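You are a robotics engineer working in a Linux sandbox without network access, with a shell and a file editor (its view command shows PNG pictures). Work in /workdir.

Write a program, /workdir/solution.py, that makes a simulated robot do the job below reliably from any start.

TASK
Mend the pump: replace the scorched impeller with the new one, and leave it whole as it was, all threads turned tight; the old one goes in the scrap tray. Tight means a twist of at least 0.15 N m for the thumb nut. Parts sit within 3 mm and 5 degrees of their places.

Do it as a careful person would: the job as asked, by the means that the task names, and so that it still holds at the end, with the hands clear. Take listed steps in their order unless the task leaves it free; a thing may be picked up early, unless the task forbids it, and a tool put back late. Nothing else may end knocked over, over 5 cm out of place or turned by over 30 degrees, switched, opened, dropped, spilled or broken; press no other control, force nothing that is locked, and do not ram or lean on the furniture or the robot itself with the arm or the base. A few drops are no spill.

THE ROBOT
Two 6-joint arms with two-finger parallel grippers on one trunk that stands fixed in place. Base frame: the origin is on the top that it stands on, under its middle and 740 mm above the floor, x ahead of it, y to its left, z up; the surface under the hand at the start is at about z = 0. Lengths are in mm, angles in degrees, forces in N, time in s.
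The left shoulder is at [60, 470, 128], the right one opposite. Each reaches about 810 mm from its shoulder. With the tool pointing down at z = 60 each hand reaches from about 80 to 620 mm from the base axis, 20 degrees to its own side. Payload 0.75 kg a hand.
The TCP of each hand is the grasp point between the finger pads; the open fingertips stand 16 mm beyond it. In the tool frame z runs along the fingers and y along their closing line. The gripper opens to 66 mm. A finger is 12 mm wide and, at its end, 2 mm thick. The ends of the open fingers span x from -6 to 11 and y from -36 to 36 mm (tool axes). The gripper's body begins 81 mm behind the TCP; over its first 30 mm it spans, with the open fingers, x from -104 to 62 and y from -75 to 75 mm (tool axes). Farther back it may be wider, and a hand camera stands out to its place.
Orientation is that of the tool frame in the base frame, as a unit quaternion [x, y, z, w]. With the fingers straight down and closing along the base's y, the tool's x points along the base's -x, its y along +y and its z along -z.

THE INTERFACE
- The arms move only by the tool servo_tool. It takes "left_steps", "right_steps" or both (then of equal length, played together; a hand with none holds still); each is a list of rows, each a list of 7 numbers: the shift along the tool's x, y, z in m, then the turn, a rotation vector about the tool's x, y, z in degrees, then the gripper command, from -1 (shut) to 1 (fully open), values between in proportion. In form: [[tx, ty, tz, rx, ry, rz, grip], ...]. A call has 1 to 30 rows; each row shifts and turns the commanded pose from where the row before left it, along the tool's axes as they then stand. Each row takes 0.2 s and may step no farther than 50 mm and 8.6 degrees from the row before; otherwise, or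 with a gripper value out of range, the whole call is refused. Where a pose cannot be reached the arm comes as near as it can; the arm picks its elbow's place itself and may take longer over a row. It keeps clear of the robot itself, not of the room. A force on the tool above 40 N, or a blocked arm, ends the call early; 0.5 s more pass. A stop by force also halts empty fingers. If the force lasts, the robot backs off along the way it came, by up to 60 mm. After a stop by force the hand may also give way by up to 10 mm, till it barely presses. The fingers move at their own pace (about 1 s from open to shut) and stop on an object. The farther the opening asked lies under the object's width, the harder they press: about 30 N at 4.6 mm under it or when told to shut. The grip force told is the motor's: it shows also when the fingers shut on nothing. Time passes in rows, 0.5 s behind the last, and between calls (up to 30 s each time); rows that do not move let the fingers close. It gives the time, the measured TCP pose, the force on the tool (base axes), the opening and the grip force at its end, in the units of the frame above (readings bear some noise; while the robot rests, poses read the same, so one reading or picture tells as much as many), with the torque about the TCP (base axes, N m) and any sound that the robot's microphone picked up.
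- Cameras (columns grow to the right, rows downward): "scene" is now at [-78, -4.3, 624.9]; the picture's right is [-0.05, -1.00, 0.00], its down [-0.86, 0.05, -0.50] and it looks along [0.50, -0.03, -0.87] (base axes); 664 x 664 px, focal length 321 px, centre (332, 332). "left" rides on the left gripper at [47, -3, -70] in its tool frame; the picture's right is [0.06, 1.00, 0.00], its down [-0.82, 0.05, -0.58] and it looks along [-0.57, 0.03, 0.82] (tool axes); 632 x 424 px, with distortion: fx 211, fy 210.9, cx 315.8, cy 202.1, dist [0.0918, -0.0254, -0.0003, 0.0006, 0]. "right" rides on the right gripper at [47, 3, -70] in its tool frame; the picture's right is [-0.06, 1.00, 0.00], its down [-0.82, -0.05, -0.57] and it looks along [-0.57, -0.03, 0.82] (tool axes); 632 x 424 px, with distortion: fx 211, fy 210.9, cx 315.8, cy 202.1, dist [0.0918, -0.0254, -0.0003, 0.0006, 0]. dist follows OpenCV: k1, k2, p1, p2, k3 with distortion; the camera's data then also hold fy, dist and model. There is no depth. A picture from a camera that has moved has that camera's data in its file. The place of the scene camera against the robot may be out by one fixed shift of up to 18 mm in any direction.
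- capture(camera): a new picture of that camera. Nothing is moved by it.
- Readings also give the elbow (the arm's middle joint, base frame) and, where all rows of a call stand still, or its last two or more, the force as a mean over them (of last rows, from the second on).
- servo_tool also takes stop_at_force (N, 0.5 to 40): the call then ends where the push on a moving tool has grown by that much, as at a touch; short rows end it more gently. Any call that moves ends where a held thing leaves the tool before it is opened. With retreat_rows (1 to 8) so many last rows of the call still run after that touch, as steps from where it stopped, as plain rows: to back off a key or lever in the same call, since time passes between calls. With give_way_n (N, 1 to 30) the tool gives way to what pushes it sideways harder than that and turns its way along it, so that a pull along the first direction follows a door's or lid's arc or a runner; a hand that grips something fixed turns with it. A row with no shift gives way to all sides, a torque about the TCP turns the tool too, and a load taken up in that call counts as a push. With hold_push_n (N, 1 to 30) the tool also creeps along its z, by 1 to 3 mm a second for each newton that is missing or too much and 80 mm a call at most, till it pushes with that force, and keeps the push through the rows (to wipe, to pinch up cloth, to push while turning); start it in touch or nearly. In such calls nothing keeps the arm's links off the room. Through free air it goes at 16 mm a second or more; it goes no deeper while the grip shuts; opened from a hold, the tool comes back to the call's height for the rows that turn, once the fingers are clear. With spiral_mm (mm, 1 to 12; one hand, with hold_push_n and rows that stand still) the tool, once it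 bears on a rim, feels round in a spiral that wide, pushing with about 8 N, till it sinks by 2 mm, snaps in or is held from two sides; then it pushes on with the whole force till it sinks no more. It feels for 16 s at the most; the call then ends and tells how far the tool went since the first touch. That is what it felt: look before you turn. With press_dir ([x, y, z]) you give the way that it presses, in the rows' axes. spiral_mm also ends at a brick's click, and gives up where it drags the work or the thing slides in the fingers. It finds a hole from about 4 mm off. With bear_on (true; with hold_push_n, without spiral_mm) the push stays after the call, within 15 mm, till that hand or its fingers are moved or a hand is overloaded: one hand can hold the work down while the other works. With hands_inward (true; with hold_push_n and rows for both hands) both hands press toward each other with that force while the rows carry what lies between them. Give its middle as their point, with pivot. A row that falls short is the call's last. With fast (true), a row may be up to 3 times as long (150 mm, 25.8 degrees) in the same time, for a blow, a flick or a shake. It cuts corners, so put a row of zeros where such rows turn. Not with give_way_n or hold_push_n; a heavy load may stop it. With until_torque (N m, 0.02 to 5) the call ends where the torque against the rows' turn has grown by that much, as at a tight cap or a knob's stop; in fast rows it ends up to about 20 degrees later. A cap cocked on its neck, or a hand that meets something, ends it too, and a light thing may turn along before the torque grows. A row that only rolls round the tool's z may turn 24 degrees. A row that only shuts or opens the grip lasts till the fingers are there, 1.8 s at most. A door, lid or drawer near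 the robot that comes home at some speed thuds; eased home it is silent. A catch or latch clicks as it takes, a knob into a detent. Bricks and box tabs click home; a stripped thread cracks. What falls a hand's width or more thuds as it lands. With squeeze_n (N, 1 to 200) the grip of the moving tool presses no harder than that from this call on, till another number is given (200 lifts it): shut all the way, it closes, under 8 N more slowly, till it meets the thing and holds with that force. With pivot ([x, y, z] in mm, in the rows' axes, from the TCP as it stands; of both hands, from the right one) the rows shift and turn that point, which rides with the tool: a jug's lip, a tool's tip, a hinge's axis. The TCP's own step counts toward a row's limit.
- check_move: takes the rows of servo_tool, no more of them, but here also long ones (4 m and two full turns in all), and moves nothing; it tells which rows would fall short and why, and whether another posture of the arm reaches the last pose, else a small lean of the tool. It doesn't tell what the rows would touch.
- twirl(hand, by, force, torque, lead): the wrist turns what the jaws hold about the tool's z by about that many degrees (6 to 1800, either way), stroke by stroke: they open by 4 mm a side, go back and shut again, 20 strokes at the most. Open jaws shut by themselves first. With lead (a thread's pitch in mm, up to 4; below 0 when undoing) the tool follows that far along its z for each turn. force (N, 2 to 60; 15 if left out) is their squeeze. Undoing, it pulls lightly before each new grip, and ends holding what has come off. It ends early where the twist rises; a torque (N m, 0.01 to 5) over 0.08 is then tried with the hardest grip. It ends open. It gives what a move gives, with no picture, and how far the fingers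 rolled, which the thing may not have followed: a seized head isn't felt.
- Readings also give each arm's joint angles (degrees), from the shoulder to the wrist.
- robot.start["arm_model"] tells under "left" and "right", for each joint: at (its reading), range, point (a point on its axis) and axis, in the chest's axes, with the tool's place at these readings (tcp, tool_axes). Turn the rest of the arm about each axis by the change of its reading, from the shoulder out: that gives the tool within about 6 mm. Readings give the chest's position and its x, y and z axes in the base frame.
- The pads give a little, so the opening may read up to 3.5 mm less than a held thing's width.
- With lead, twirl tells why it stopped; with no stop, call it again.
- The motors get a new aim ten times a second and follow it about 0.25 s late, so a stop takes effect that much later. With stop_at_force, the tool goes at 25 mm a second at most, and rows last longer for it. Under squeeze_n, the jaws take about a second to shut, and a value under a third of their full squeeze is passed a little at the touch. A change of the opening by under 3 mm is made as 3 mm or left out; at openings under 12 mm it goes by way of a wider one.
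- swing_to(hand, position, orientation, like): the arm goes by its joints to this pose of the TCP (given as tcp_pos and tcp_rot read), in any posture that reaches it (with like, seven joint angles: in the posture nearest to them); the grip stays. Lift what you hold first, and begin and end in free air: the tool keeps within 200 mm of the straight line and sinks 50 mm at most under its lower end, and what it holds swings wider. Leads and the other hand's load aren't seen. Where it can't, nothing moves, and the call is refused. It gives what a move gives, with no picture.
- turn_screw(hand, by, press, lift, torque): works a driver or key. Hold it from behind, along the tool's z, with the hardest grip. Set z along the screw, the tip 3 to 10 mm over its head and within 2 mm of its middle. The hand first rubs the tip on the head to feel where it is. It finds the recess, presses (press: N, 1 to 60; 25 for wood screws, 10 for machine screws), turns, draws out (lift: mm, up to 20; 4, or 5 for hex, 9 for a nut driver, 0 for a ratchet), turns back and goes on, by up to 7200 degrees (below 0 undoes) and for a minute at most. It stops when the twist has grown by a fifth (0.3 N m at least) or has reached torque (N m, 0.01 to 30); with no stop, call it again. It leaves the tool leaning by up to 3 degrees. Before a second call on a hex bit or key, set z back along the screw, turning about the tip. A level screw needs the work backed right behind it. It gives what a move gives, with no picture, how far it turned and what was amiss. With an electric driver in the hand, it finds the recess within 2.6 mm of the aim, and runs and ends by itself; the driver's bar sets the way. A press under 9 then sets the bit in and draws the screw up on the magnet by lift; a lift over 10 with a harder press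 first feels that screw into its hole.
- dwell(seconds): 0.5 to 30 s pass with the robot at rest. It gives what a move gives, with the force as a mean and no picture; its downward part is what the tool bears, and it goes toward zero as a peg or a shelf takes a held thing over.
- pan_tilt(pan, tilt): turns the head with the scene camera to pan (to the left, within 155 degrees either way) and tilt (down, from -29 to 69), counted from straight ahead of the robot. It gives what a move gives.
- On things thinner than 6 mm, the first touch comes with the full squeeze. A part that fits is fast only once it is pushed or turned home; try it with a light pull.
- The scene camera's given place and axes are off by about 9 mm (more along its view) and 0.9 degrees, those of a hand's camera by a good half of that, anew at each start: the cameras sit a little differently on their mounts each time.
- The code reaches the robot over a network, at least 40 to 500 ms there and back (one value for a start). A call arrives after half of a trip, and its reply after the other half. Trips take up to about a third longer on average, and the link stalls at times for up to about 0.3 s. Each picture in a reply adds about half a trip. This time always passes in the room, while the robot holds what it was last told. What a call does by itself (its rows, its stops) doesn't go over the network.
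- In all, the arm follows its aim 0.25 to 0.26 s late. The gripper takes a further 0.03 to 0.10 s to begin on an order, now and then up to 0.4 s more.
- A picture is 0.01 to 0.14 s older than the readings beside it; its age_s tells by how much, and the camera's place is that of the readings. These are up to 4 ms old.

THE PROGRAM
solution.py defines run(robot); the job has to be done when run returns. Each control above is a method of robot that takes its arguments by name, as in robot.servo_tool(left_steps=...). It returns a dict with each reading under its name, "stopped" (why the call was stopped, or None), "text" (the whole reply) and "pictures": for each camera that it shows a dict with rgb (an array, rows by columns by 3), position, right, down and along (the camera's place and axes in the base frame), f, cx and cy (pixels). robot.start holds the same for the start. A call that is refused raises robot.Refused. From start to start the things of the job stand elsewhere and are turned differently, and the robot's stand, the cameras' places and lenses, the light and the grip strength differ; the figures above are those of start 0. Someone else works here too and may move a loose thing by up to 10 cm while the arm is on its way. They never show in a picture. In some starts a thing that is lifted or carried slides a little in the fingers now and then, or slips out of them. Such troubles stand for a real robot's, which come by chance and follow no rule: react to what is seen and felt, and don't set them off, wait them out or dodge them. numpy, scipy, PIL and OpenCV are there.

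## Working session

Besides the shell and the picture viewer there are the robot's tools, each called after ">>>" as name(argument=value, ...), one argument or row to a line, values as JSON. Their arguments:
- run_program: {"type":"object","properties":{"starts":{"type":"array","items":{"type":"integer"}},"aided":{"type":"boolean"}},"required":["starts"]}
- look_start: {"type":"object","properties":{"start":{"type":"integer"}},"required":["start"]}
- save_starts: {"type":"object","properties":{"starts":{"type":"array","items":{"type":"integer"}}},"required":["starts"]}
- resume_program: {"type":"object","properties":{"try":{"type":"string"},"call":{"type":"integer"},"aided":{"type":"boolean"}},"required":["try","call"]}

Start 0 reads:
t: 0.0
left_tcp_pos: [299.3, 191.0, 255.6]
left_tcp_rot: [-0.001, 1.0, 0.004, -0.004]
left_wrist_force: [-0.5, -0.4, 0.1]
left_torque: [-0.01, 0.01, 0.01]
left_finger_gap: 65.9
left_grip_force: 0.1
left_joint angles: [49.4, 2.3, 0.0, 82.0, 0.0, 96.4, 49.4]
left_elbow: [105.8, 415.9, 425.0]
right_tcp_pos: [343.3, -87.4, 254.1]
right_tcp_rot: [0.0, 1.0, -0.006, -0.004]
right_wrist_force: [0.0, -0.5, -0.1]
right_torque: [0.02, -0.03, -0.01]
right_finger_gap: 65.9
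right_grip_force: 0.1
right_joint angles: [53.5, 27.7, 0.0, 45.2, 0.0, 107.9, 53.4]
right_elbow: [175.2, -314.8, 365.9]
chest position: [-0.1, -0.1, 127.9]
chest axes: [[1.0, 0.0004, 0.0], [-0.0004, 1.0, 0.0], [0.0, 0.0, 1.0]]
head pan, tilt: [-3.0, 60.0]
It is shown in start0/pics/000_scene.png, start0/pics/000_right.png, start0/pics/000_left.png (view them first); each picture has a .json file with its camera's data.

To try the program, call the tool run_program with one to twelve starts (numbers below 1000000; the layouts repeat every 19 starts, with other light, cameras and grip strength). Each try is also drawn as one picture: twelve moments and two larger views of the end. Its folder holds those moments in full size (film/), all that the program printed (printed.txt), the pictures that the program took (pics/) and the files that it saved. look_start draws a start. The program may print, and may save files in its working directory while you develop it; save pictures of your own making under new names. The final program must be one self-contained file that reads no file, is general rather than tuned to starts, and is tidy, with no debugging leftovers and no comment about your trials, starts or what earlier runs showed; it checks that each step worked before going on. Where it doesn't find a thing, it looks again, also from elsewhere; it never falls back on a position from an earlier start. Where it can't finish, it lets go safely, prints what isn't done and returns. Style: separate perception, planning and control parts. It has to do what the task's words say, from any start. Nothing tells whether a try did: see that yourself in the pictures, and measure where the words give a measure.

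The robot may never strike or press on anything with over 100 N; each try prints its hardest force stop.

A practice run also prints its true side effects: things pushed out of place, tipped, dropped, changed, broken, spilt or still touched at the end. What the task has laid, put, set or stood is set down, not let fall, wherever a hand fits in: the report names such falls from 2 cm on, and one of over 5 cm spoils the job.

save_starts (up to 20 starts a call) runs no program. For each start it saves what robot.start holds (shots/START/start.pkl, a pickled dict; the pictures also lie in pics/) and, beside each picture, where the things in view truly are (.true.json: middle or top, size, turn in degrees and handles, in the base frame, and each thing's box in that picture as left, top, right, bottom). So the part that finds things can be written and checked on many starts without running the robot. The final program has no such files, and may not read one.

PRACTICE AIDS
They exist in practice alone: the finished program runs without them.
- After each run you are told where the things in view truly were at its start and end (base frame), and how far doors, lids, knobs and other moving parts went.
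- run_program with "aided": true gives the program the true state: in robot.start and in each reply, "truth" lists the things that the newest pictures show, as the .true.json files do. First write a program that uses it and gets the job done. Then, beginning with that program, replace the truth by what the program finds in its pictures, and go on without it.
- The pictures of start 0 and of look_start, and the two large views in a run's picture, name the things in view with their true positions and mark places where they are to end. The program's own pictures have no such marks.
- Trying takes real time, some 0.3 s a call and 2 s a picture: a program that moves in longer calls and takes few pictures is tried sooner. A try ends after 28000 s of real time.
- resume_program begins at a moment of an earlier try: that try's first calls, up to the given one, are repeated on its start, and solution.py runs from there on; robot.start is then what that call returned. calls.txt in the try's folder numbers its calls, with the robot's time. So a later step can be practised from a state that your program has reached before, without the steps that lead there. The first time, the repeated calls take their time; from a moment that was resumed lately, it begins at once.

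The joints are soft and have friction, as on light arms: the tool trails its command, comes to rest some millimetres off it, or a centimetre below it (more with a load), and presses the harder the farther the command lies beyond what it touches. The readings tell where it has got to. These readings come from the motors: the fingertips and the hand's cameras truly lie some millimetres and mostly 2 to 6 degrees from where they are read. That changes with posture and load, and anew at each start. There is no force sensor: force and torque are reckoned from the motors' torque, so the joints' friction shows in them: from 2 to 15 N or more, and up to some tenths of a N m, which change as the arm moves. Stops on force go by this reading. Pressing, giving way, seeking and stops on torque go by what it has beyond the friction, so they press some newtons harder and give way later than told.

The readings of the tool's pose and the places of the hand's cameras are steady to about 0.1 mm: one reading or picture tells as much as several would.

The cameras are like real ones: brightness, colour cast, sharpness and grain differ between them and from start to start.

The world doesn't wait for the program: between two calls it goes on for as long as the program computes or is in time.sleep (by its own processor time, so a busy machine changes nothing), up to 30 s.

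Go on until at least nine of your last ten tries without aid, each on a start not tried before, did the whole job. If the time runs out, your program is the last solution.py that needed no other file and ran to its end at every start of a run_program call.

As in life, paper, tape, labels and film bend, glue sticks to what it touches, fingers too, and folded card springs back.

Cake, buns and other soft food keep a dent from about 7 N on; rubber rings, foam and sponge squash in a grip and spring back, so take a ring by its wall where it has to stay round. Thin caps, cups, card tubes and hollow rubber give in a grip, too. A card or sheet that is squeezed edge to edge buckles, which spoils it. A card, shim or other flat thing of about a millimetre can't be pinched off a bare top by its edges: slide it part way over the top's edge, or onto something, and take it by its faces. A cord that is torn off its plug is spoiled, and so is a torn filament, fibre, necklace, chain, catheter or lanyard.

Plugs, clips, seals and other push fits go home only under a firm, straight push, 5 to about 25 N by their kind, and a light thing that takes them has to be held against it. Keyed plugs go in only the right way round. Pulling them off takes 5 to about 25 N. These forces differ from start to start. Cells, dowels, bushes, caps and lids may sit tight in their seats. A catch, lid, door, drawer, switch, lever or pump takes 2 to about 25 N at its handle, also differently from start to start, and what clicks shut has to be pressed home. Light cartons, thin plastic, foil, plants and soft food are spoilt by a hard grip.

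```bash
cd /workdir; ls -laR . | head -50; cat start0/pics/*.json; nproc; free -g; python3 -V
```

```text
.:
total 16
drwxr-xr-x  4 agent agent 4096 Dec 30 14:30 .
drwxr-xr-x 22 root  root  4096 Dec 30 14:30 ..
drwxr-xr-x  2 agent agent 4096 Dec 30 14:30 pics
drwxr-xr-x  3 agent agent 4096 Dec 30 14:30 start0

./pics:
total 8
drwxr-xr-x 2 agent agent 4096 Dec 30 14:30 .
drwxr-xr-x 4 agent agent 4096 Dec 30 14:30 ..

./start0:
total 12
drwxr-xr-x 3 agent agent 4096 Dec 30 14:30 .
drwxr-xr-x 4 agent agent 4096 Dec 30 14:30 ..
drwxr-xr-x 2 agent agent 4096 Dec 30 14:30 pics

./start0/pics:
total 1432
drwxr-xr-x 2 agent agent   4096 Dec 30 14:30 .
drwxr-xr-x 3 agent agent   4096 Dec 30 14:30 ..
-rw-r--r-- 1 agent agent    268 Jan  1  1970 000_left.json
-rw-r--r-- 1 agent agent 355621 Jan  1  1970 000_left.png
-rw-r--r-- 1 agent agent    274 Jan  1  1970 000_right.json
-rw-r--r-- 1 agent agent 414317 Jan  1  1970 000_right.png
-rw-r--r-- 1 agent agent    192 Jan  1  1970 000_scene.json
-rw-r--r-- 1 agent agent 671311 Jan  1  1970 000_scene.png
{"position": [251.2, 187.6, 326.6], "right": [-0.062, 0.998, 0.0087], "down": [0.82, 0.046, 0.5705], "along": [0.569, 0.0425, -0.8212], "f": 211.0, "cx": 315.8, "cy": 202.1, "fy": 210.9, "dist": [0.0918, -0.0254, -0.0003, 0.0006, 0], "model": "radial", "age_s": 0.097}{"position": [296.9, -83.9, 323.6], "right": [0.0581, 0.9982, -0.0136], "down": [0.8216, -0.04, 0.5687], "along": [0.5672, -0.0442, -0.8225], "f": 211.0, "cx": 315.8, "cy": 202.1, "fy": 210.9, "dist": [0.0918, -0.0254, -0.0003, 0.0006, 0], "model": "radial", "age_s": 0.096}{"position": [-78.0, -4.3, 624.9], "right": [-0.0527, -0.9986, 0.0], "down": [-0.8644, 0.0456, -0.5007], "along": [0.5, -0.0264, -0.8656], "f": 321.3, "cx": 332.0, "cy": 332.0, "age_s": 0.092}2
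               total        used        free      shared  buff/cache   available
Mem:               3           0           3           0           0           3
Swap:              0           0           0
Python 3.13.15
```

View /workdir/start0/pics/000_scene.png

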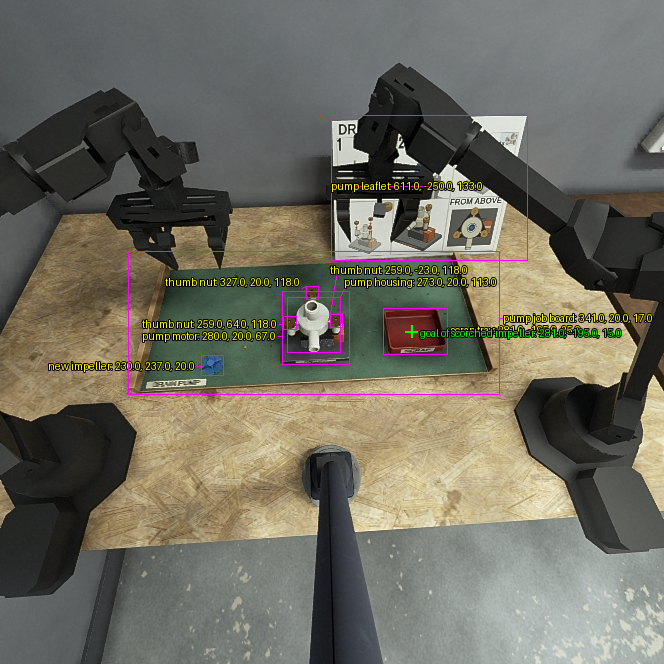

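View /workdir/start0/pics/000_right.png

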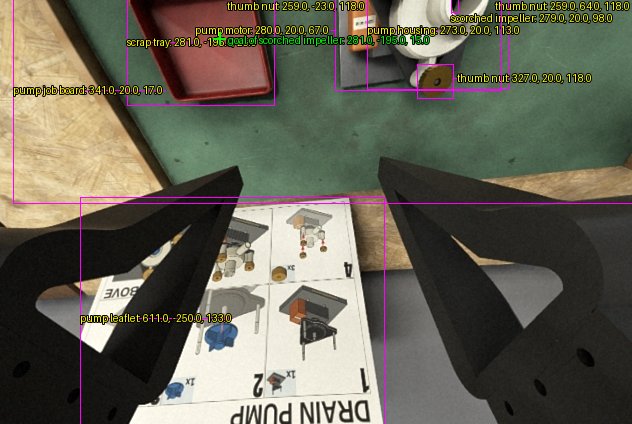

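View /workdir/start0/pics/000_left.png

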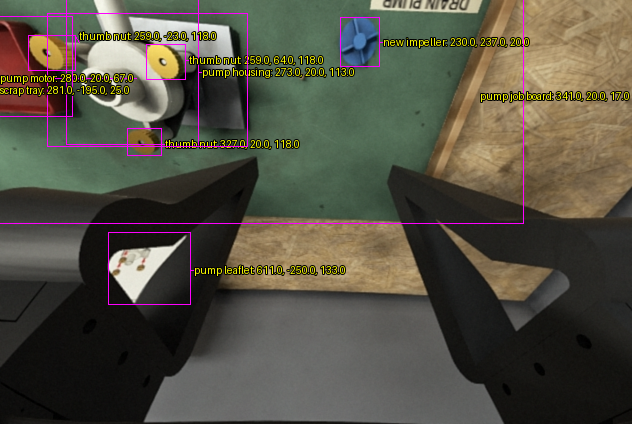

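>>> save_starts(
  starts=[0,1,2,3,4,5,6,7,8,9,10,11,12,13,14,15,16,17,18],
)

```text
shots/0: start.pkl, pics/000_scene.true.json, pics/000_right.true.json, pics/000_left.true.json
shots/1: start.pkl, pics/000_scene.true.json, pics/000_right.true.json, pics/000_left.true.json
shots/2: start.pkl, pics/000_scene.true.json, pics/000_right.true.json, pics/000_left.true.json
shots/3: start.pkl, pics/000_scene.true.json, pics/000_right.true.json, pics/000_left.true.json
shots/4: start.pkl, pics/000_scene.true.json, pics/000_right.true.json, pics/000_left.true.json
shots/5: start.pkl, pics/000_scene.true.json, pics/000_right.true.json, pics/000_left.true.json
shots/6: start.pkl, pics/000_scene.true.json, pics/000_right.true.json, pics/000_left.true.json
shots/7: start.pkl, pics/000_scene.true.json, pics/000_right.true.json, pics/000_left.true.json
shots/8: start.pkl, pics/000_scene.true.json, pics/000_right.true.json, pics/000_left.true.json
shots/9: start.pkl, pics/000_scene.true.json, pics/000_right.true.json, pics/000_left.true.json
shots/10: start.pkl, pics/000_scene.true.json, pics/000_right.true.json, pics/000_left.true.json
shots/11: start.pkl, pics/000_scene.true.json, pics/000_right.true.json, pics/000_left.true.json
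shots/12: start.pkl, pics/000_scene.true.json, pics/000_right.true.json, pics/000_left.true.json
shots/13: start.pkl, pics/000_scene.true.json, pics/000_right.true.json, pics/000_left.true.json
shots/14: start.pkl, pics/000_scene.true.json, pics/000_right.true.json, pics/000_left.true.json
shots/15: start.pkl, pics/000_scene.true.json, pics/000_right.true.json, pics/000_left.true.json
shots/16: start.pkl, pics/000_scene.true.json, pics/000_right.true.json, pics/000_left.true.json
shots/17: start.pkl, pics/000_scene.true.json, pics/000_right.true.json, pics/000_left.true.json
shots/18: start.pkl, pics/000_scene.true.json, pics/000_right.true.json, pics/000_left.true.json
```

```bash
cd /workdir; ls shots/0 shots/0/pics; cat shots/0/pics/*.true.json; python3 -c "
import pickle
d=pickle.load(open('shots/0/start.pkl','rb'))
for k,v in d.items():
    if k=='pictures':
        for c,p in v.items(): print(c,{a:(b if a!='rgb' else b.shape) for a,b in p.items()})
    else: print(k,repr(v))
"; pip list 2>/dev/null
```

```text
shots/0:
pics
start.pkl

shots/0/pics:
000_left.json
000_left.png
000_left.true.json
000_right.json
000_right.png
000_right.true.json
000_scene.json
000_scene.png
000_scene.true.json
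{"time_s": 0.0, "things": [{"name": "pump housing", "centre": [273.0, 20.0, 113.0], "size": [101.0, 123.0, 56.0], "yaw": -90.0, "tilt": 0, "foot_top_z": [85.0, 141.0], "box": [66, -19, 198, 144]}, {"name": "new impeller", "centre": [230.0, 237.0, 20.0], "size": [44.0, 44.0, 17.0], "yaw": 24.0, "tilt": 0, "foot_top_z": [11.0, 28.0], "box": [340, 17, 379, 66]}, {"name": "thumb nut", "centre": [327.0, 20.0, 118.0], "size": [23.0, 22.0, 14.0], "yaw": -90.0, "tilt": 0, "foot_top_z": [111.0, 125.0], "box": [127, 128, 161, 155]}, {"name": "thumb nut", "centre": [259.0, 64.0, 118.0], "size": [23.0, 22.0, 14.0], "yaw": -90.0, "tilt": 0, "foot_top_z": [111.0, 125.0], "box": [146, 44, 185, 79]}, {"name": "thumb nut", "centre": [259.0, -23.0, 118.0], "size": [23.0, 22.0, 14.0], "yaw": -90.0, "tilt": 0, "foot_top_z": [111.0, 125.0], "box": [28, 35, 75, 70]}, {"name": "scorched impeller", "centre": [279.0, 20.0, 98.0], "size": [44.0, 44.0, 17.0], "yaw": -90.0, "tilt": 0, "foot_top_z": [89.0, 106.0]}, {"name": "pump scrap", "top": [281.0, -195.0, 15.0], "size": [114.0, 89.0], "yaw": -90.0}, {"name": "pump motor", "centre": [280.0, 20.0, 67.0], "size": [140.0, 112.0, 112.0], "yaw": -90.0, "tilt": 0, "foot_top_z": [11.0, 123.0], "box": [47, 13, 247, 146]}, {"name": "scrap tray", "centre": [281.0, -195.0, 25.0], "size": [120.0, 95.0, 28.0], "yaw": -90.0, "tilt": 0, "foot_top_z": [11.0, 39.0], "box": [-32, 16, 72, 116]}, {"name": "pump job board", "centre": [341.0, 20.0, 17.0], "size": [740.0, 320.0, 33.0], "yaw": -90.0, "tilt": 0, "foot_top_z": [0.0, 33.0], "box": [-34, -34, 523, 223]}, {"name": "pump leaflet", "centre": [611.0, -250.0, 133.0], "size": [420.0, 193.0, 265.0], "yaw": -90.0, "tilt": 0, "foot_top_z": [0.0, 265.0], "box": [108, 232, 190, 304]}]}{"time_s": 0.0, "things": [{"name":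 "pump housing", "centre": [273.0, 20.0, 113.0], "size": [101.0, 123.0, 56.0], "yaw": -90.0, "tilt": 0, "foot_top_z": [85.0, 141.0], "box": [367, -34, 508, 89]}, {"name": "new impeller", "centre": [230.0, 237.0, 20.0], "size": [44.0, 44.0, 17.0], "yaw": 24.0, "tilt": 0, "foot_top_z": [11.0, 28.0]}, {"name": "thumb nut", "centre": [327.0, 20.0, 118.0], "size": [23.0, 22.0, 14.0], "yaw": -90.0, "tilt": 0, "foot_top_z": [111.0, 125.0], "box": [417, 64, 453, 98]}, {"name": "thumb nut", "centre": [259.0, 64.0, 118.0], "size": [23.0, 22.0, 14.0], "yaw": -90.0, "tilt": 0, "foot_top_z": [111.0, 125.0], "box": [505, -34, 538, -26]}, {"name": "thumb nut", "centre": [259.0, -23.0, 118.0], "size": [23.0, 22.0, 14.0], "yaw": -90.0, "tilt": 0, "foot_top_z": [111.0, 125.0], "box": [371, -32, 411, -3]}, {"name": "scorched impeller", "centre": [279.0, 20.0, 98.0], "size": [44.0, 44.0, 17.0], "yaw": -90.0, "tilt": 0, "foot_top_z": [89.0, 106.0], "box": [451, -12, 458, 12]}, {"name": "pump scrap", "top": [281.0, -195.0, 15.0], "size": [114.0, 89.0], "yaw": -90.0}, {"name": "pump motor", "centre": [280.0, 20.0, 67.0], "size": [140.0, 112.0, 112.0], "yaw": -90.0, "tilt": 0, "foot_top_z": [11.0, 123.0], "box": [335, -34, 501, 90]}, {"name": "scrap tray", "centre": [281.0, -195.0, 25.0], "size": [120.0, 95.0, 28.0], "yaw": -90.0, "tilt": 0, "foot_top_z": [11.0, 39.0], "box": [127, -25, 274, 105]}, {"name": "pump job board", "centre": [341.0, 20.0, 17.0], "size": [740.0, 320.0, 33.0], "yaw": -90.0, "tilt": 0, "foot_top_z": [0.0, 33.0], "box": [13, -28, 667, 203]}, {"name": "pump leaflet", "centre": [611.0, -250.0, 133.0], "size": [420.0, 193.0, 265.0], "yaw": -90.0, "tilt": 0, "foot_top_z": [0.0, 265.0], "box": [80, 197, 384, 436]}]}{"time_s": 0.0, "things": [{"name": "pump housing", "centre":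 [273.0, 20.0, 113.0], "size": [101.0, 123.0, 56.0], "yaw": -90.0, "tilt": 0, "foot_top_z": [85.0, 141.0], "box": [287, 297, 340, 352]}, {"name": "new impeller", "centre": [230.0, 237.0, 20.0], "size": [44.0, 44.0, 17.0], "yaw": 24.0, "tilt": 0, "foot_top_z": [11.0, 28.0], "box": [201, 355, 223, 375]}, {"name": "thumb nut", "centre": [327.0, 20.0, 118.0], "size": [23.0, 22.0, 14.0], "yaw": -90.0, "tilt": 0, "foot_top_z": [111.0, 125.0], "box": [306, 286, 318, 299]}, {"name": "thumb nut", "centre": [259.0, 64.0, 118.0], "size": [23.0, 22.0, 14.0], "yaw": -90.0, "tilt": 0, "foot_top_z": [111.0, 125.0], "box": [283, 316, 296, 329]}, {"name": "thumb nut", "centre": [259.0, -23.0, 118.0], "size": [23.0, 22.0, 14.0], "yaw": -90.0, "tilt": 0, "foot_top_z": [111.0, 125.0], "box": [330, 314, 342, 327]}, {"name": "scorched impeller", "centre": [279.0, 20.0, 98.0], "size": [44.0, 44.0, 17.0], "yaw": -90.0, "tilt": 0, "foot_top_z": [89.0, 106.0]}, {"name": "pump scrap", "top": [281.0, -195.0, 15.0], "size": [114.0, 89.0], "yaw": -90.0}, {"name": "pump motor", "centre": [280.0, 20.0, 67.0], "size": [140.0, 112.0, 112.0], "yaw": -90.0, "tilt": 0, "foot_top_z": [11.0, 123.0], "box": [282, 291, 349, 364]}, {"name": "scrap tray", "centre": [281.0, -195.0, 25.0], "size": [120.0, 95.0, 28.0], "yaw": -90.0, "tilt": 0, "foot_top_z": [11.0, 39.0], "box": [383, 308, 447, 354]}, {"name": "pump job board", "centre": [341.0, 20.0, 17.0], "size": [740.0, 320.0, 33.0], "yaw": -90.0, "tilt": 0, "foot_top_z": [0.0, 33.0], "box": [128, 251, 499, 394]}, {"name": "pump leaflet", "centre": [611.0, -250.0, 133.0], "size": [420.0, 193.0, 265.0], "yaw": -90.0, "tilt": 0, "foot_top_z": [0.0, 265.0], "box": [331, 115, 527, 260]}]}stopped None
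text 't: 0.0\nleft_tcp_pos: [299.3, 191.0, 255.6]\nleft_tcp_rot: [-0.001, 1.0, 0.004, -0.004]\nleft_wrist_force: [-0.5, -0.4, 0.1]\nleft_torque: [-0.01, 0.01, 0.01]\nleft_finger_gap: 65.9\nleft_grip_force: 0.1\nleft_joint angles: [49.4, 2.3, 0.0, 82.0, 0.0, 96.4, 49.4]\nleft_elbow: [105.8, 415.9, 425.0]\nright_tcp_pos: [343.3, -87.4, 254.1]\nright_tcp_rot: [0.0, 1.0, -0.006, -0.004]\nright_wrist_force: [0.0, -0.5, -0.1]\nright_torque: [0.02, -0.03, -0.01]\nright_finger_gap: 65.9\nright_grip_force: 0.1\nright_joint angles: [53.5, 27.7, 0.0, 45.2, 0.0, 107.9, 53.4]\nright_elbow: [175.2, -314.8, 365.9]\nchest position: [-0.1, -0.1, 127.9]\nchest axes: [[1.0, 0.0004, 0.0], [-0.0004, 1.0, 0.0], [0.0, 0.0, 1.0]]\nhead pan, tilt: [-3.0, 60.0]'
t 0.0
left_tcp_pos [299.3, 191.0, 255.6]
left_tcp_rot [-0.001, 1.0, 0.004, -0.004]
left_wrist_force [-0.5, -0.4, 0.1]
left_torque [-0.01, 0.01, 0.01]
left_finger_gap 65.9
left_grip_force 0.1
left_joint angles [49.4, 2.3, 0.0, 82.0, 0.0, 96.4, 49.4]
left_elbow [105.8, 415.9, 425.0]
right_tcp_pos [343.3, -87.4, 254.1]
right_tcp_rot [0.0, 1.0, -0.006, -0.004]
right_wrist_force [0.0, -0.5, -0.1]
right_torque [0.02, -0.03, -0.01]
right_finger_gap 65.9
right_grip_force 0.1
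right_joint angles [53.5, 27.7, 0.0, 45.2, 0.0, 107.9, 53.4]
right_elbow [175.2, -314.8, 365.9]
chest position [-0.1, -0.1, 127.9]
chest axes [[1.0, 0.0004, 0.0], [-0.0004, 1.0, 0.0], [0.0, 0.0, 1.0]]
head pan, tilt [-3.0, 60.0]
scene {'position': array([-78. ,  -4.3, 624.9]), 'right': array([-0.0527, -0.9986,  0.    ]), 'down': array([-0.8644,  0.0456, -0.5007]), 'along': array([ 0.5   , -0.0264, -0.8656]), 'f': 321.3, 'cx': 332.0, 'cy': 332.0, 'age_s': 0.092, 'rgb': (664, 664, 3)}
right {'position': array([296.9, -83.9, 323.6]), 'right': array([ 0.0581,  0.9982, -0.0136]), 'down': array([ 0.8216, -0.04  ,  0.5687]), 'along': array([ 0.5672, -0.0442, -0.8225]), 'f': 211.0, 'cx': 315.8, 'cy': 202.1, 'fy': 210.9, 'dist': array([ 0.0918, -0.0254, -0.0003,  0.0006,  0.    ]), 'model': 'radial', 'age_s': 0.096, 'rgb': (424, 632, 3)}
left {'position': array([251.2, 187.6, 326.6]), 'right': array([-0.062 ,  0.998 ,  0.0087]), 'down': array([0.82  , 0.046 , 0.5705]), 'along': array([ 0.569 ,  0.0425, -0.8212]), 'f': 211.0, 'cx': 315.8, 'cy': 202.1, 'fy': 210.9, 'dist': array([ 0.0918, -0.0254, -0.0003,  0.0006,  0.    ]), 'model': 'radial', 'age_s': 0.097, 'rgb': (424, 632, 3)}
arm_model {'left': {'at': [49.43, 2.3, 0.01, 81.97, -0.03, 96.39, 49.43], 'range': [[-175.0, 175.0], [-104.0, 70.0], [0.0, 0.0], [2.0, 178.0], [-175.0, 175.0], [-105.0, 126.0], [-175.0, 175.0]], 'point': [[60.0, 470.0, -48.0], [60.0, 470.0, 0.0], [60.0, 470.0, 0.0], [106.5, 415.6, 297.4], [236.0, 264.5, 317.4], [300.7, 188.9, 327.3], [299.9, 189.8, 222.6]], 'axis': [[0.0, 0.0, -1.0], [0.7596, 0.6504, 0.0], [0.0, 0.0, 0.0], [0.7596, 0.6504, 0.0], [-0.6471, 0.7558, -0.0998], [0.7596, 0.6504, 0.0006], [0.0071, -0.0091, 0.9999]], 'slides': [False, False, False, False, False, False, False], 'tcp': [299.3, 190.7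, 127.6], 'tool_axes': [[-1.0, -0.0008, 0.0063], [-0.0007, 1.0, 0.0091], [-0.0063, 0.0091, -0.9999]]}, 'right': {'at': [53.46, 27.73, 0.0, 45.22, 0.03, 107.92, 53.41], 'range': [[-175.0, 175.0], [-104.0, 70.0], [0.0, 0.0], [2.0, 178.0], [-175.0, 175.0], [-105.0, 126.0], [-175.0, 175.0]], 'point': [[60.0, -470.0, -48.0], [60.0, -470.0, 0.0], [60.0, -470.0, 0.0], [174.5, -315.5, 237.9], [288.3, -161.9, 296.5], [345.3, -85.0, 325.8], [344.3, -86.3, 221.1]], 'axis': [[0.0, 0.0, 1.0], [-0.8035, 0.5954, 0.0], [0.0, 0.0, 0.0], [-0.8035, 0.5954, 0.0], [0.5692, 0.7681, 0.2932], [-0.8036, 0.5952, 0.0006], [-0.0095, -0.0119, -0.9999]], 'slides': [False, False, False, False, False, False, False], 'tcp': [343.4, -87.4, 126.1], 'tool_axes': [[-1.0, -0.0003, 0.0087], [-0.0004, 0.9999, -0.0119], [-0.0087, -0.0119, -0.9999]]}}
```

```bash
cd /workdir; mkdir -p v; python3 -c "
import pickle,cv2,numpy as np
ims=[]
for s in range(19):
    d=pickle.load(open(f'shots/{s}/start.pkl','rb'))
    im=d['pictures']['scene']['rgb'][60:480,:,::-1].copy()
    cv2.putText(im,str(s),(5,25),0,1,(0,255,255),2)
    ims.append(im)
ims.append(np.zeros_like(ims[0]))
for k in range(0,20,6):
    a=ims[k:k+6]
    while len(a)<6:a.append(np.zeros_like(ims[0]))
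    cv2.imwrite(f'v/scenes{k//6}.png',np.vstack([np.hstack(a[i:i+2]) for i in (0,2,4)]))
"
```

```text
(no output)
```

View /workdir/v/scenes0.png

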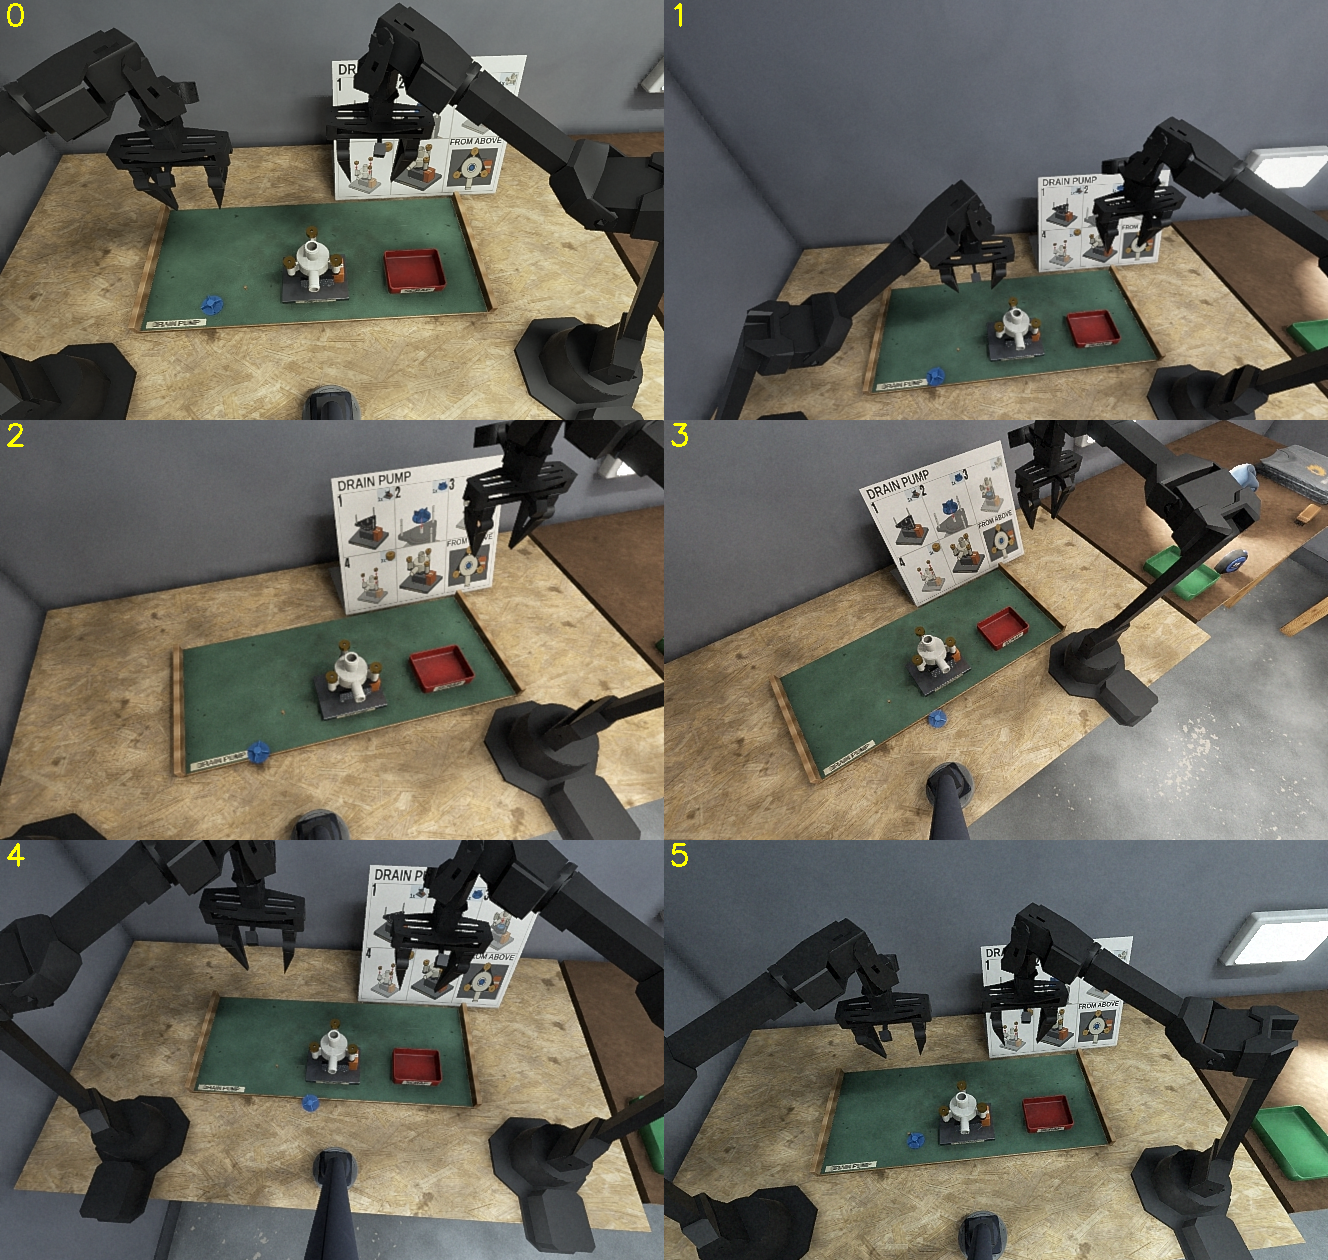

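```bash
cd /workdir; python3 -c "
import json,pickle
for s in range(19):
    T={}
    for c in ('scene','left','right'):
        t=json.load(open(f'shots/{s}/pics/000_{c}.true.json'))['things']
        if len(t)>len(T):T=t
    d=pickle.load(open(f'shots/{s}/start.pkl','rb'))
    print('---',s,d['left_tcp_pos'],d['right_tcp_pos'],d['head pan, tilt'],d['chest position'],[ (round(p['f']),p['rgb'].shape[:2]) for p in d['pictures'].values()])
    print('  '+' | '.join(f\"{x['name'].replace('pump ','')[:9]} {[int(v) for v in x.get('centre',x.get('top'))]} {x['yaw']:.0f}\" for x in T if x['name'] not in('pump scrap',)))
    print('  ',[ [int(v) for v in x['size']] for x in T if x['name'] in('pump housing','new impeller','pump motor','scrap tray')], [x['size'] for x in T if x['name']=='thumb nut'][0])
"
```

```text
--- 0 [299.3, 191.0, 255.6] [343.3, -87.4, 254.1] [-3.0, 60.0] [-0.1, -0.1, 127.9] [(321, (664, 664)), (211, (424, 632)), (211, (424, 632))]
  housing [273, 20, 113] -90 | new impel [230, 237, 20] 24 | thumb nut [327, 20, 118] -90 | thumb nut [259, 64, 118] -90 | thumb nut [259, -23, 118] -90 | scorched  [279, 20, 98] -90 | motor [280, 20, 67] -90 | scrap tra [281, -195, 25] -90 | job board [341, 20, 17] -90 | leaflet [611, -250, 133] -90
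   [[101, 123, 56], [44, 44, 17], [140, 112, 112], [120, 95, 28]] [23.0, 22.0, 14.0]
--- 1 [289.8, 20.7, 253.8] [304.2, -287.0, 313.7] [-5.7, 48.1] [-0.0, -0.1, 128.0] [(263, (664, 664)), (211, (424, 632)), (211, (424, 632))]
  housing [273, -80, 113] -90 | new impel [203, 127, 20] 154 | thumb nut [327, -80, 118] -90 | thumb nut [259, -36, 118] -90 | thumb nut [259, -123, 118] -90 | scorched  [279, -80, 98] -90 | motor [280, -80, 67] -90 | job board [341, -80, 17] -90 | scrap tra [281, -295, 25] -90 | leaflet [616, -415, 133] -90
   [[101, 123, 56], [44, 44, 17], [140, 112, 112], [120, 95, 28]] [23.0, 22.0, 14.0]
--- 2 [396.8, 470.8, 294.1] [333.5, -381.1, 298.9] [-13.8, 59.1] [-0.0, -0.0, 128.1] [(323, (664, 664)), (211, (424, 632)), (211, (424, 632))]
  housing [273, -130, 113] -90 | new impel [191, 83, 20] 159 | thumb nut [327, -130, 118] -90 | thumb nut [259, -87, 118] -90 | thumb nut [259, -174, 118] -90 | scrap tra [281, -345, 25] -90 | leaflet [611, -400, 133] -90 | motor [280, -130, 67] -90 | job board [341, -130, 17] -90
   [[101, 123, 56], [44, 44, 17], [120, 95, 28], [140, 112, 112]] [23.0, 22.0, 14.0]
--- 3 [396.6, 471.0, 252.6] [340.6, -494.9, 257.2] [-35.7, 64.7] [0.1, 0.0, 128.2] [(267, (664, 664)), (211, (424, 632)), (211, (424, 632))]
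  housing [273, -130, 113] -90 | new impel [158, -56, 13] -51 | thumb nut [327, -130, 118] -90 | thumb nut [259, -87, 118] -90 | thumb nut [259, -174, 118] -90 | scrap tra [281, -345, 25] -90 | leaflet [611, -400, 133] -90 | motor [280, -130, 67] -90 | job board [341, -130, 17] -90
   [[101, 123, 56], [44, 44, 17], [120, 95, 28], [140, 112, 112]] [23.0, 22.0, 14.0]
--- 4 [321.9, 148.6, 280.0] [324.3, -143.2, 255.9] [3.3, 68.8] [0.0, 0.0, 128.1] [(263, (664, 664)), (211, (424, 632)), (211, (424, 632))]
  housing [273, 20, 113] -90 | new impel [166, 72, 14] -67 | thumb nut [327, 20, 118] -90 | thumb nut [259, 63, 118] -90 | thumb nut [259, -24, 118] -90 | scrap tra [281, -195, 25] -90 | motor [280, 20, 67] -90 | job board [341, 20, 17] -90 | leaflet [611, -250, 133] -90
   [[101, 123, 56], [44, 44, 17], [120, 95, 28], [140, 112, 112]] [23.0, 22.0, 14.0]
--- 5 [328.5, 133.4, 255.8] [336.1, -111.6, 254.4] [-6.5, 58.6] [0.0, 0.1, 128.0] [(268, (664, 664)), (211, (424, 632)), (211, (424, 632))]
  housing [273, 20, 113] -90 | new impel [246, 152, 20] -61 | thumb nut [327, 20, 118] -90 | thumb nut [259, 64, 118] -90 | thumb nut [259, -23, 118] -90 | scorched  [279, 20, 98] -90 | motor [280, 20, 67] -90 | scrap tra [281, -195, 25] -90 | job board [341, 20, 17] -90 | leaflet [617, -271, 133] -89
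   [[101, 123, 56], [44, 44, 17], [140, 112, 112], [120, 95, 28]] [23.0, 22.0, 14.0]
--- 6 [396.1, 469.5, 252.7] [344.2, -387.2, 257.3] [-25.7, 60.1] [0.2, -0.1, 128.0] [(341, (664, 664)), (211, (424, 632)), (211, (424, 632))]
  housing [273, -130, 113] -90 | new impel [231, 47, 20] 16 | thumb nut [327, -130, 118] -90 | thumb nut [259, -87, 118] -90 | thumb nut [259, -174, 118] -90 | scrap tra [281, -345, 25] -90 | leaflet [617, -405, 133] -90 | motor [280, -130, 67] -90 | job board [341, -130, 17] -90
   [[101, 123, 56], [44, 44, 17], [120, 95, 28], [140, 112, 112]] [23.0, 22.0, 14.0]
--- 7 [327.6, 134.9, 254.5] [339.1, -104.0, 254.3] [-4.9, 48.0] [-0.1, -0.0, 128.1] [(302, (664, 664)), (211, (424, 632)), (211, (424, 632))]
  housing [273, 20, 113] -90 | new impel [240, 134, 20] -136 | thumb nut [327, 20, 118] -90 | thumb nut [259, 63, 118] -90 | thumb nut [259, -24, 118] -90 | motor [280, 20, 67] -90 | scrap tra [281, -195, 25] -90 | job board [341, 20, 17] -90 | leaflet [613, -257, 133] -90
   [[101, 123, 56], [44, 44, 17], [140, 112, 112], [120, 95, 28]] [23.0, 22.0, 14.0]
--- 8 [331.5, 124.7, 255.0] [335.4, -114.7, 254.7] [-5.9, 68.8] [0.1, 0.2, 127.9] [(258, (664, 664)), (211, (424, 632)), (211, (424, 632))]
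  housing [273, 20, 113] -90 | new impel [163, 106, 14] -151 | thumb nut [327, 20, 118] -90 | thumb nut [259, 64, 118] -90 | thumb nut [259, -23, 118] -90 | scorched  [279, 20, 98] -90 | motor [280, 20, 67] -90 | scrap tra [281, -195, 25] -90 | job board [341, 20, 17] -90 | leaflet [617, -255, 133] -91
   [[101, 123, 56], [44, 44, 17], [140, 112, 112], [120, 95, 28]] [23.0, 22.0, 14.0]
--- 9 [336.1, 113.6, 254.3] [320.7, -151.2, 255.8] [-6.9, 60.1] [0.1, 0.1, 128.1] [(324, (664, 664)), (211, (424, 632)), (211, (424, 632))]
  housing [273, 20, 113] -90 | new impel [170, -21, 15] -164 | thumb nut [327, 20, 118] -90 | thumb nut [259, 63, 118] -90 | thumb nut [259, -24, 118] -90 | scorched  [279, 20, 98] -90 | motor [280, 20, 67] -90 | scrap tra [281, -195, 25] -90 | job board [341, 20, 17] -90 | leaflet [618, -232, 133] -89
   [[101, 123, 56], [44, 44, 17], [140, 112, 112], [120, 95, 28]] [23.0, 22.0, 14.0]
--- 10 [335.9, 113.1, 254.6] [298.5, -191.0, 256.0] [-16.3, 55.7] [-0.1, -0.0, 127.9] [(288, (664, 664)), (211, (424, 632)), (211, (424, 632))]
  housing [273, -30, 113] -90 | new impel [201, 143, 20] 131 | thumb nut [327, -30, 118] -90 | thumb nut [259, 13, 118] -90 | thumb nut [259, -74, 118] -90 | scrap tra [281, -245, 25] -90 | motor [280, -30, 67] -90 | job board [341, -30, 17] -90 | leaflet [611, -300, 133] -90
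   [[101, 123, 56], [44, 44, 17], [120, 95, 28], [140, 112, 112]] [23.0, 22.0, 14.0]
--- 11 [315.5, 161.1, 255.2] [318.9, -153.8, 283.7] [-9.4, 56.0] [0.0, -0.1, 128.0] [(282, (664, 664)), (211, (424, 632)), (211, (424, 632))]
  housing [273, 20, 113] -90 | new impel [195, 158, 20] 23 | thumb nut [327, 20, 118] -90 | thumb nut [259, 63, 118] -90 | thumb nut [259, -24, 118] -90 | motor [280, 20, 67] -90 | scrap tra [281, -195, 25] -90 | job board [341, 20, 17] -90 | leaflet [621, -285, 133] -90
   [[101, 123, 56], [44, 44, 17], [140, 112, 112], [120, 95, 28]] [23.0, 22.0, 14.0]
--- 12 [326.0, 139.1, 255.8] [280.1, -75.2, 279.2] [-12.2, 64.9] [0.1, -0.2, 127.8] [(256, (664, 664)), (211, (424, 632)), (211, (424, 632))]
  housing [273, 20, 113] -90 | new impel [221, 175, 20] -66 | thumb nut [327, 20, 118] -90 | thumb nut [259, 64, 118] -90 | thumb nut [259, -23, 118] -90 | scorched  [279, 20, 98] -90 | motor [280, 20, 67] -90 | job board [341, 20, 17] -90 | scrap tra [281, -195, 25] -90 | leaflet [611, -250, 133] -90
   [[101, 123, 56], [44, 44, 17], [140, 112, 112], [120, 95, 28]] [23.0, 22.0, 14.0]
--- 13 [322.2, 148.0, 255.3] [326.3, -138.5, 254.8] [11.2, 65.7] [0.0, 0.0, 128.0] [(268, (664, 664)), (211, (424, 632)), (211, (424, 632))]
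  housing [273, 20, 113] -90 | new impel [265, 252, 20] 124 | thumb nut [327, 20, 118] -90 | thumb nut [259, 64, 118] -90 | thumb nut [259, -23, 118] -90 | scrap tra [281, -195, 25] -90 | motor [280, 20, 67] -90 | job board [341, 20, 17] -90 | leaflet [615, -150, 133] -89
   [[101, 123, 56], [44, 44, 17], [120, 95, 28], [140, 112, 112]] [23.0, 22.0, 14.0]
--- 14 [332.7, 121.6, 254.9] [324.4, -142.1, 255.1] [-6.0, 53.3] [-0.1, -0.1, 127.9] [(283, (664, 664)), (211, (424, 632)), (211, (424, 632))]
  housing [273, 20, 113] -90 | new impel [163, -43, 14] -61 | thumb nut [327, 20, 118] -90 | thumb nut [259, 63, 118] -90 | thumb nut [259, -24, 118] -90 | scorched  [279, 20, 98] -90 | motor [280, 20, 67] -90 | scrap tra [281, -195, 25] -90 | job board [341, 20, 17] -90 | leaflet [611, -250, 133] -90
   [[101, 123, 56], [44, 44, 17], [140, 112, 112], [120, 95, 28]] [23.0, 22.0, 14.0]
--- 15 [349.6, 59.9, 253.8] [304.4, -181.2, 256.1] [-8.2, 60.5] [0.0, 0.0, 127.9] [(306, (664, 664)), (211, (424, 632)), (211, (424, 632))]
  housing [273, -30, 113] -90 | new impel [195, 146, 20] 101 | thumb nut [327, -30, 118] -90 | thumb nut [259, 13, 118] -90 | thumb nut [259, -74, 118] -90 | scorched  [279, -30, 98] -90 | scrap tra [281, -245, 25] -90 | motor [280, -30, 67] -90 | job board [341, -30, 17] -90 | leaflet [620, -305, 133] -89
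   [[101, 123, 56], [44, 44, 17], [120, 95, 28], [140, 112, 112]] [23.0, 22.0, 14.0]
--- 16 [288.5, 31.9, 254.6] [298.6, -293.8, 332.6] [-23.6, 66.0] [-0.1, 0.0, 128.0] [(336, (664, 664)), (211, (424, 632)), (211, (424, 632))]
  housing [273, -80, 113] -90 | new impel [159, -28, 13] 77 | thumb nut [327, -80, 118] -90 | thumb nut [259, -36, 118] -90 | thumb nut [259, -123, 118] -90 | motor [280, -80, 67] -90 | job board [341, -80, 17] -90 | scrap tra [281, -295, 25] -90 | leaflet [613, -329, 133] -89
   [[101, 123, 56], [44, 44, 17], [140, 112, 112], [120, 95, 28]] [23.0, 22.0, 14.0]
--- 17 [326.7, 138.1, 254.9] [334.6, -115.3, 254.3] [-10.9, 61.8] [0.2, 0.0, 128.2] [(289, (664, 664)), (211, (424, 632)), (211, (424, 632))]
  housing [273, 20, 113] -90 | new impel [280, 200, 20] 152 | thumb nut [327, 20, 118] -90 | thumb nut [259, 64, 118] -90 | thumb nut [259, -23, 118] -90 | scorched  [279, 20, 98] -90 | motor [280, 20, 67] -90 | scrap tra [281, -195, 25] -90 | job board [341, 20, 17] -90 | leaflet [613, -238, 133] -91
   [[101, 123, 56], [44, 44, 17], [140, 112, 112], [120, 95, 28]] [23.0, 22.0, 14.0]
--- 18 [313.1, 166.8, 255.6] [320.2, -151.6, 255.4] [-11.5, 63.1] [0.1, -0.0, 128.0] [(278, (664, 664)), (211, (424, 632)), (211, (424, 632))]
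  housing [273, 20, 113] -90 | new impel [178, 132, 18] -4 | thumb nut [327, 20, 118] -90 | thumb nut [259, 63, 118] -90 | thumb nut [259, -24, 118] -90 | scrap tra [281, -195, 25] -90 | motor [280, 20, 67] -90 | job board [341, 20, 17] -90 | leaflet [611, -250, 133] -90
   [[101, 123, 56], [44, 44, 17], [120, 95, 28], [140, 112, 112]] [23.0, 22.0, 14.0]
```

View /workdir/v/scenes1.png

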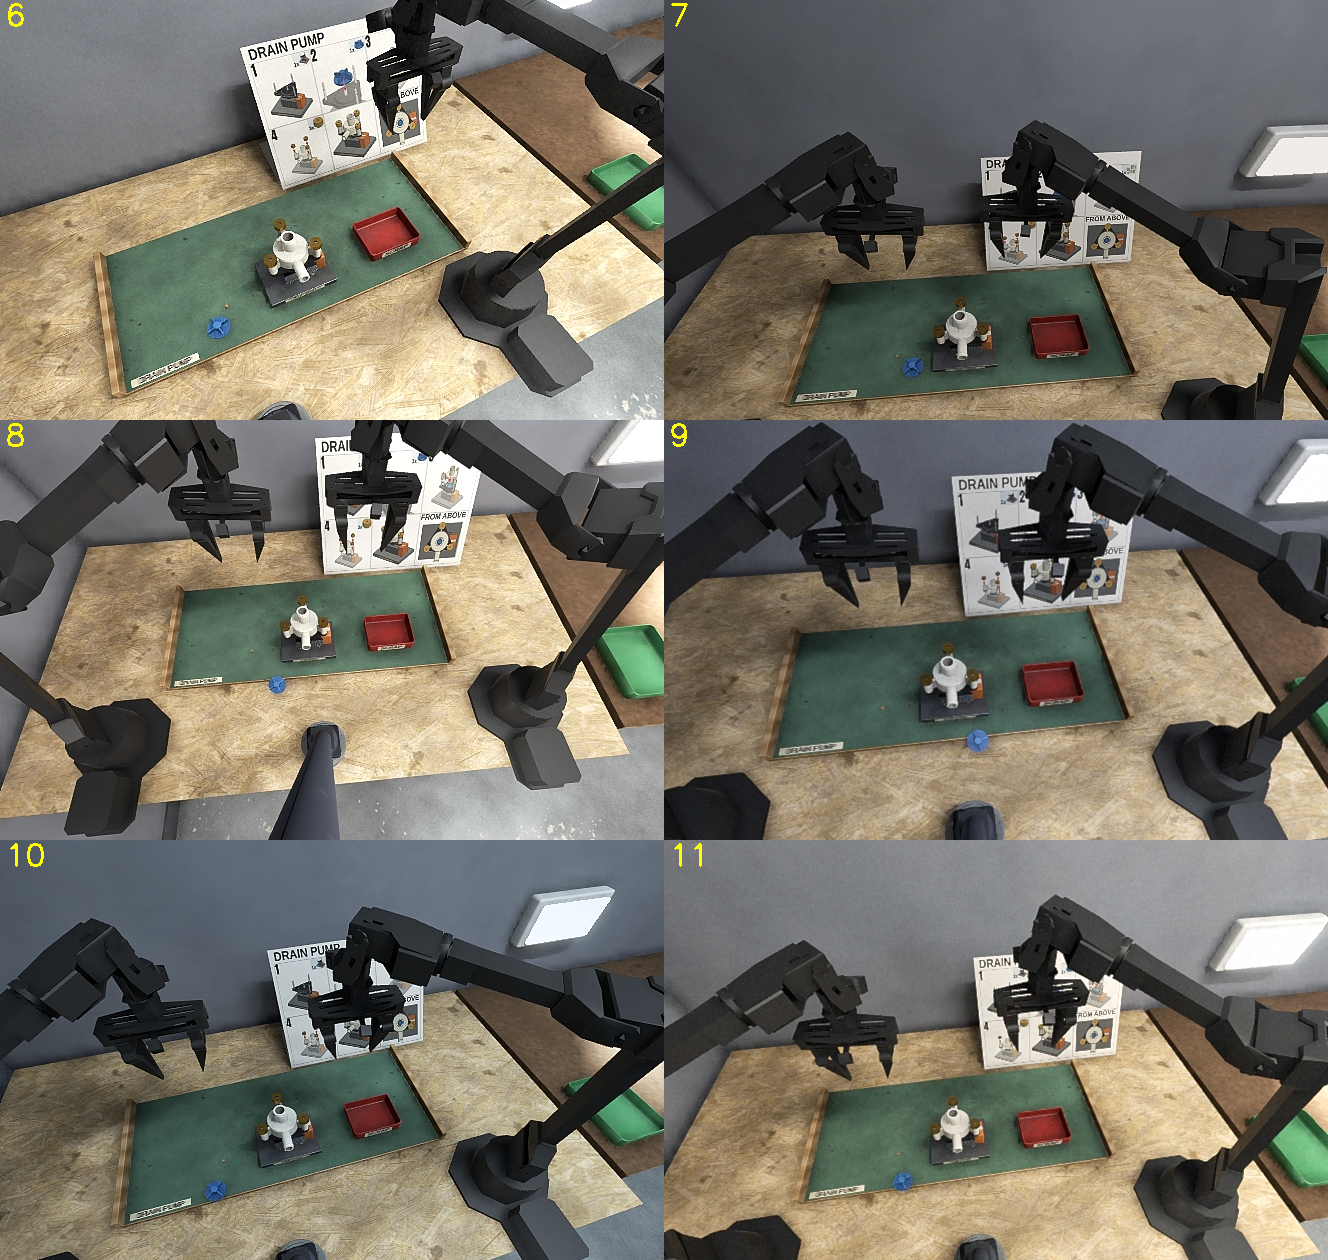

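```bash
cd /workdir; python3 -c "
import json,pickle,cv2,numpy as np
for s in range(19):
    t=json.load(open(f'shots/{s}/pics/000_scene.true.json'))['things']
    print(s,[ {k:v for k,v in x.items() if k!='name'} for x in t if x['name']=='new impeller'])
d=pickle.load(open('shots/2/start.pkl','rb'))
im=d['pictures']['scene']['rgb'][:,:,::-1]
a=cv2.resize(im[90:260,325:505],None,fx=5,fy=5,interpolation=cv2.INTER_CUBIC)
b=cv2.resize(im[250:420,280:420],None,fx=5,fy=5,interpolation=cv2.INTER_CUBIC)
cv2.imwrite('v/a.png',np.hstack([a,b]))
"
```

```text
0 [{'centre': [230.0, 237.0, 20.0], 'size': [44.0, 44.0, 17.0], 'yaw': 24.0, 'tilt': 0, 'foot_top_z': [11.0, 28.0], 'box': [201, 355, 223, 375]}]
1 [{'centre': [203.0, 127.0, 20.0], 'size': [44.0, 44.0, 17.0], 'yaw': 154.0, 'tilt': 0, 'foot_top_z': [11.0, 28.0], 'box': [262, 427, 281, 446]}]
2 [{'centre': [191.0, 83.0, 20.0], 'size': [44.0, 44.0, 17.0], 'yaw': 159.0, 'tilt': 0, 'foot_top_z': [11.0, 28.0], 'box': [247, 381, 270, 403]}]
3 [{'centre': [158.0, -56.0, 13.0], 'size': [44.0, 44.0, 17.0], 'yaw': -51.0, 'tilt': 13, 'foot_top_z': [-2.0, 27.0], 'box': [265, 350, 283, 368]}]
4 [{'centre': [166.0, 72.0, 14.0], 'size': [44.0, 44.0, 17.0], 'yaw': -67.0, 'tilt': 18, 'foot_top_z': [-3.0, 31.0], 'box': [302, 315, 319, 332]}]
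5 [{'centre': [246.0, 152.0, 20.0], 'size': [44.0, 44.0, 17.0], 'yaw': -61.0, 'tilt': 0, 'foot_top_z': [11.0, 28.0], 'box': [243, 353, 261, 369]}]
6 [{'centre': [231.0, 47.0, 20.0], 'size': [44.0, 44.0, 17.0], 'yaw': 16.0, 'tilt': 0, 'foot_top_z': [11.0, 28.0], 'box': [207, 377, 231, 399]}]
7 [{'centre': [240.0, 134.0, 20.0], 'size': [44.0, 44.0, 17.0], 'yaw': -136.0, 'tilt': 0, 'foot_top_z': [11.0, 28.0], 'box': [239, 418, 259, 437]}]
8 [{'centre': [163.0, 106.0, 14.0], 'size': [44.0, 44.0, 17.0], 'yaw': -151.0, 'tilt': 16, 'foot_top_z': [-2.0, 31.0], 'box': [269, 316, 286, 334]}]
9 [{'centre': [170.0, -21.0, 15.0], 'size': [44.0, 44.0, 17.0], 'yaw': -164.0, 'tilt': 20, 'foot_top_z': [-2.0, 33.0], 'box': [303, 370, 325, 392]}]
10 [{'centre': [201.0, 143.0, 20.0], 'size': [44.0, 44.0, 17.0], 'yaw': 131.0, 'tilt': 0, 'foot_top_z': [11.0, 28.0], 'box': [205, 401, 227, 421]}]
11 [{'centre': [195.0, 158.0, 20.0], 'size': [44.0, 44.0, 17.0], 'yaw': 23.0, 'tilt': 0, 'foot_top_z': [11.0, 28.0], 'box': [229, 393, 249, 411]}]
12 [{'centre': [221.0, 175.0, 20.0], 'size': [44.0, 44.0, 17.0], 'yaw': -66.0, 'tilt': 0, 'foot_top_z': [11.0, 28.0], 'box': [224, 334, 242, 350]}]
13 [{'centre': [265.0, 252.0, 20.0], 'size': [44.0, 44.0, 17.0], 'yaw': 124.0, 'tilt': 0, 'foot_top_z': [11.0, 28.0], 'box': [257, 286, 275, 302]}]
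14 [{'centre': [163.0, -43.0, 14.0], 'size': [44.0, 44.0, 17.0], 'yaw': -61.0, 'tilt': 16, 'foot_top_z': [-2.0, 31.0], 'box': [325, 414, 344, 435]}]
15 [{'centre': [195.0, 146.0, 20.0], 'size': [44.0, 44.0, 17.0], 'yaw': 101.0, 'tilt': 0, 'foot_top_z': [11.0, 28.0], 'box': [235, 357, 256, 376]}]
16 [{'centre': [159.0, -28.0, 13.0], 'size': [44.0, 44.0, 17.0], 'yaw': 77.0, 'tilt': 13, 'foot_top_z': [-2.0, 27.0], 'box': [276, 335, 298, 357]}]
17 [{'centre': [280.0, 200.0, 20.0], 'size': [44.0, 44.0, 17.0], 'yaw': 152.0, 'tilt': 0, 'foot_top_z': [11.0, 28.0], 'box': [211, 332, 229, 350]}]
18 [{'centre': [178.0, 132.0, 18.0], 'size': [44.0, 44.0, 17.0], 'yaw': -4.0, 'tilt': 28, 'foot_top_z': [-1.0, 36.0], 'box': [246, 349, 265, 367]}]
```

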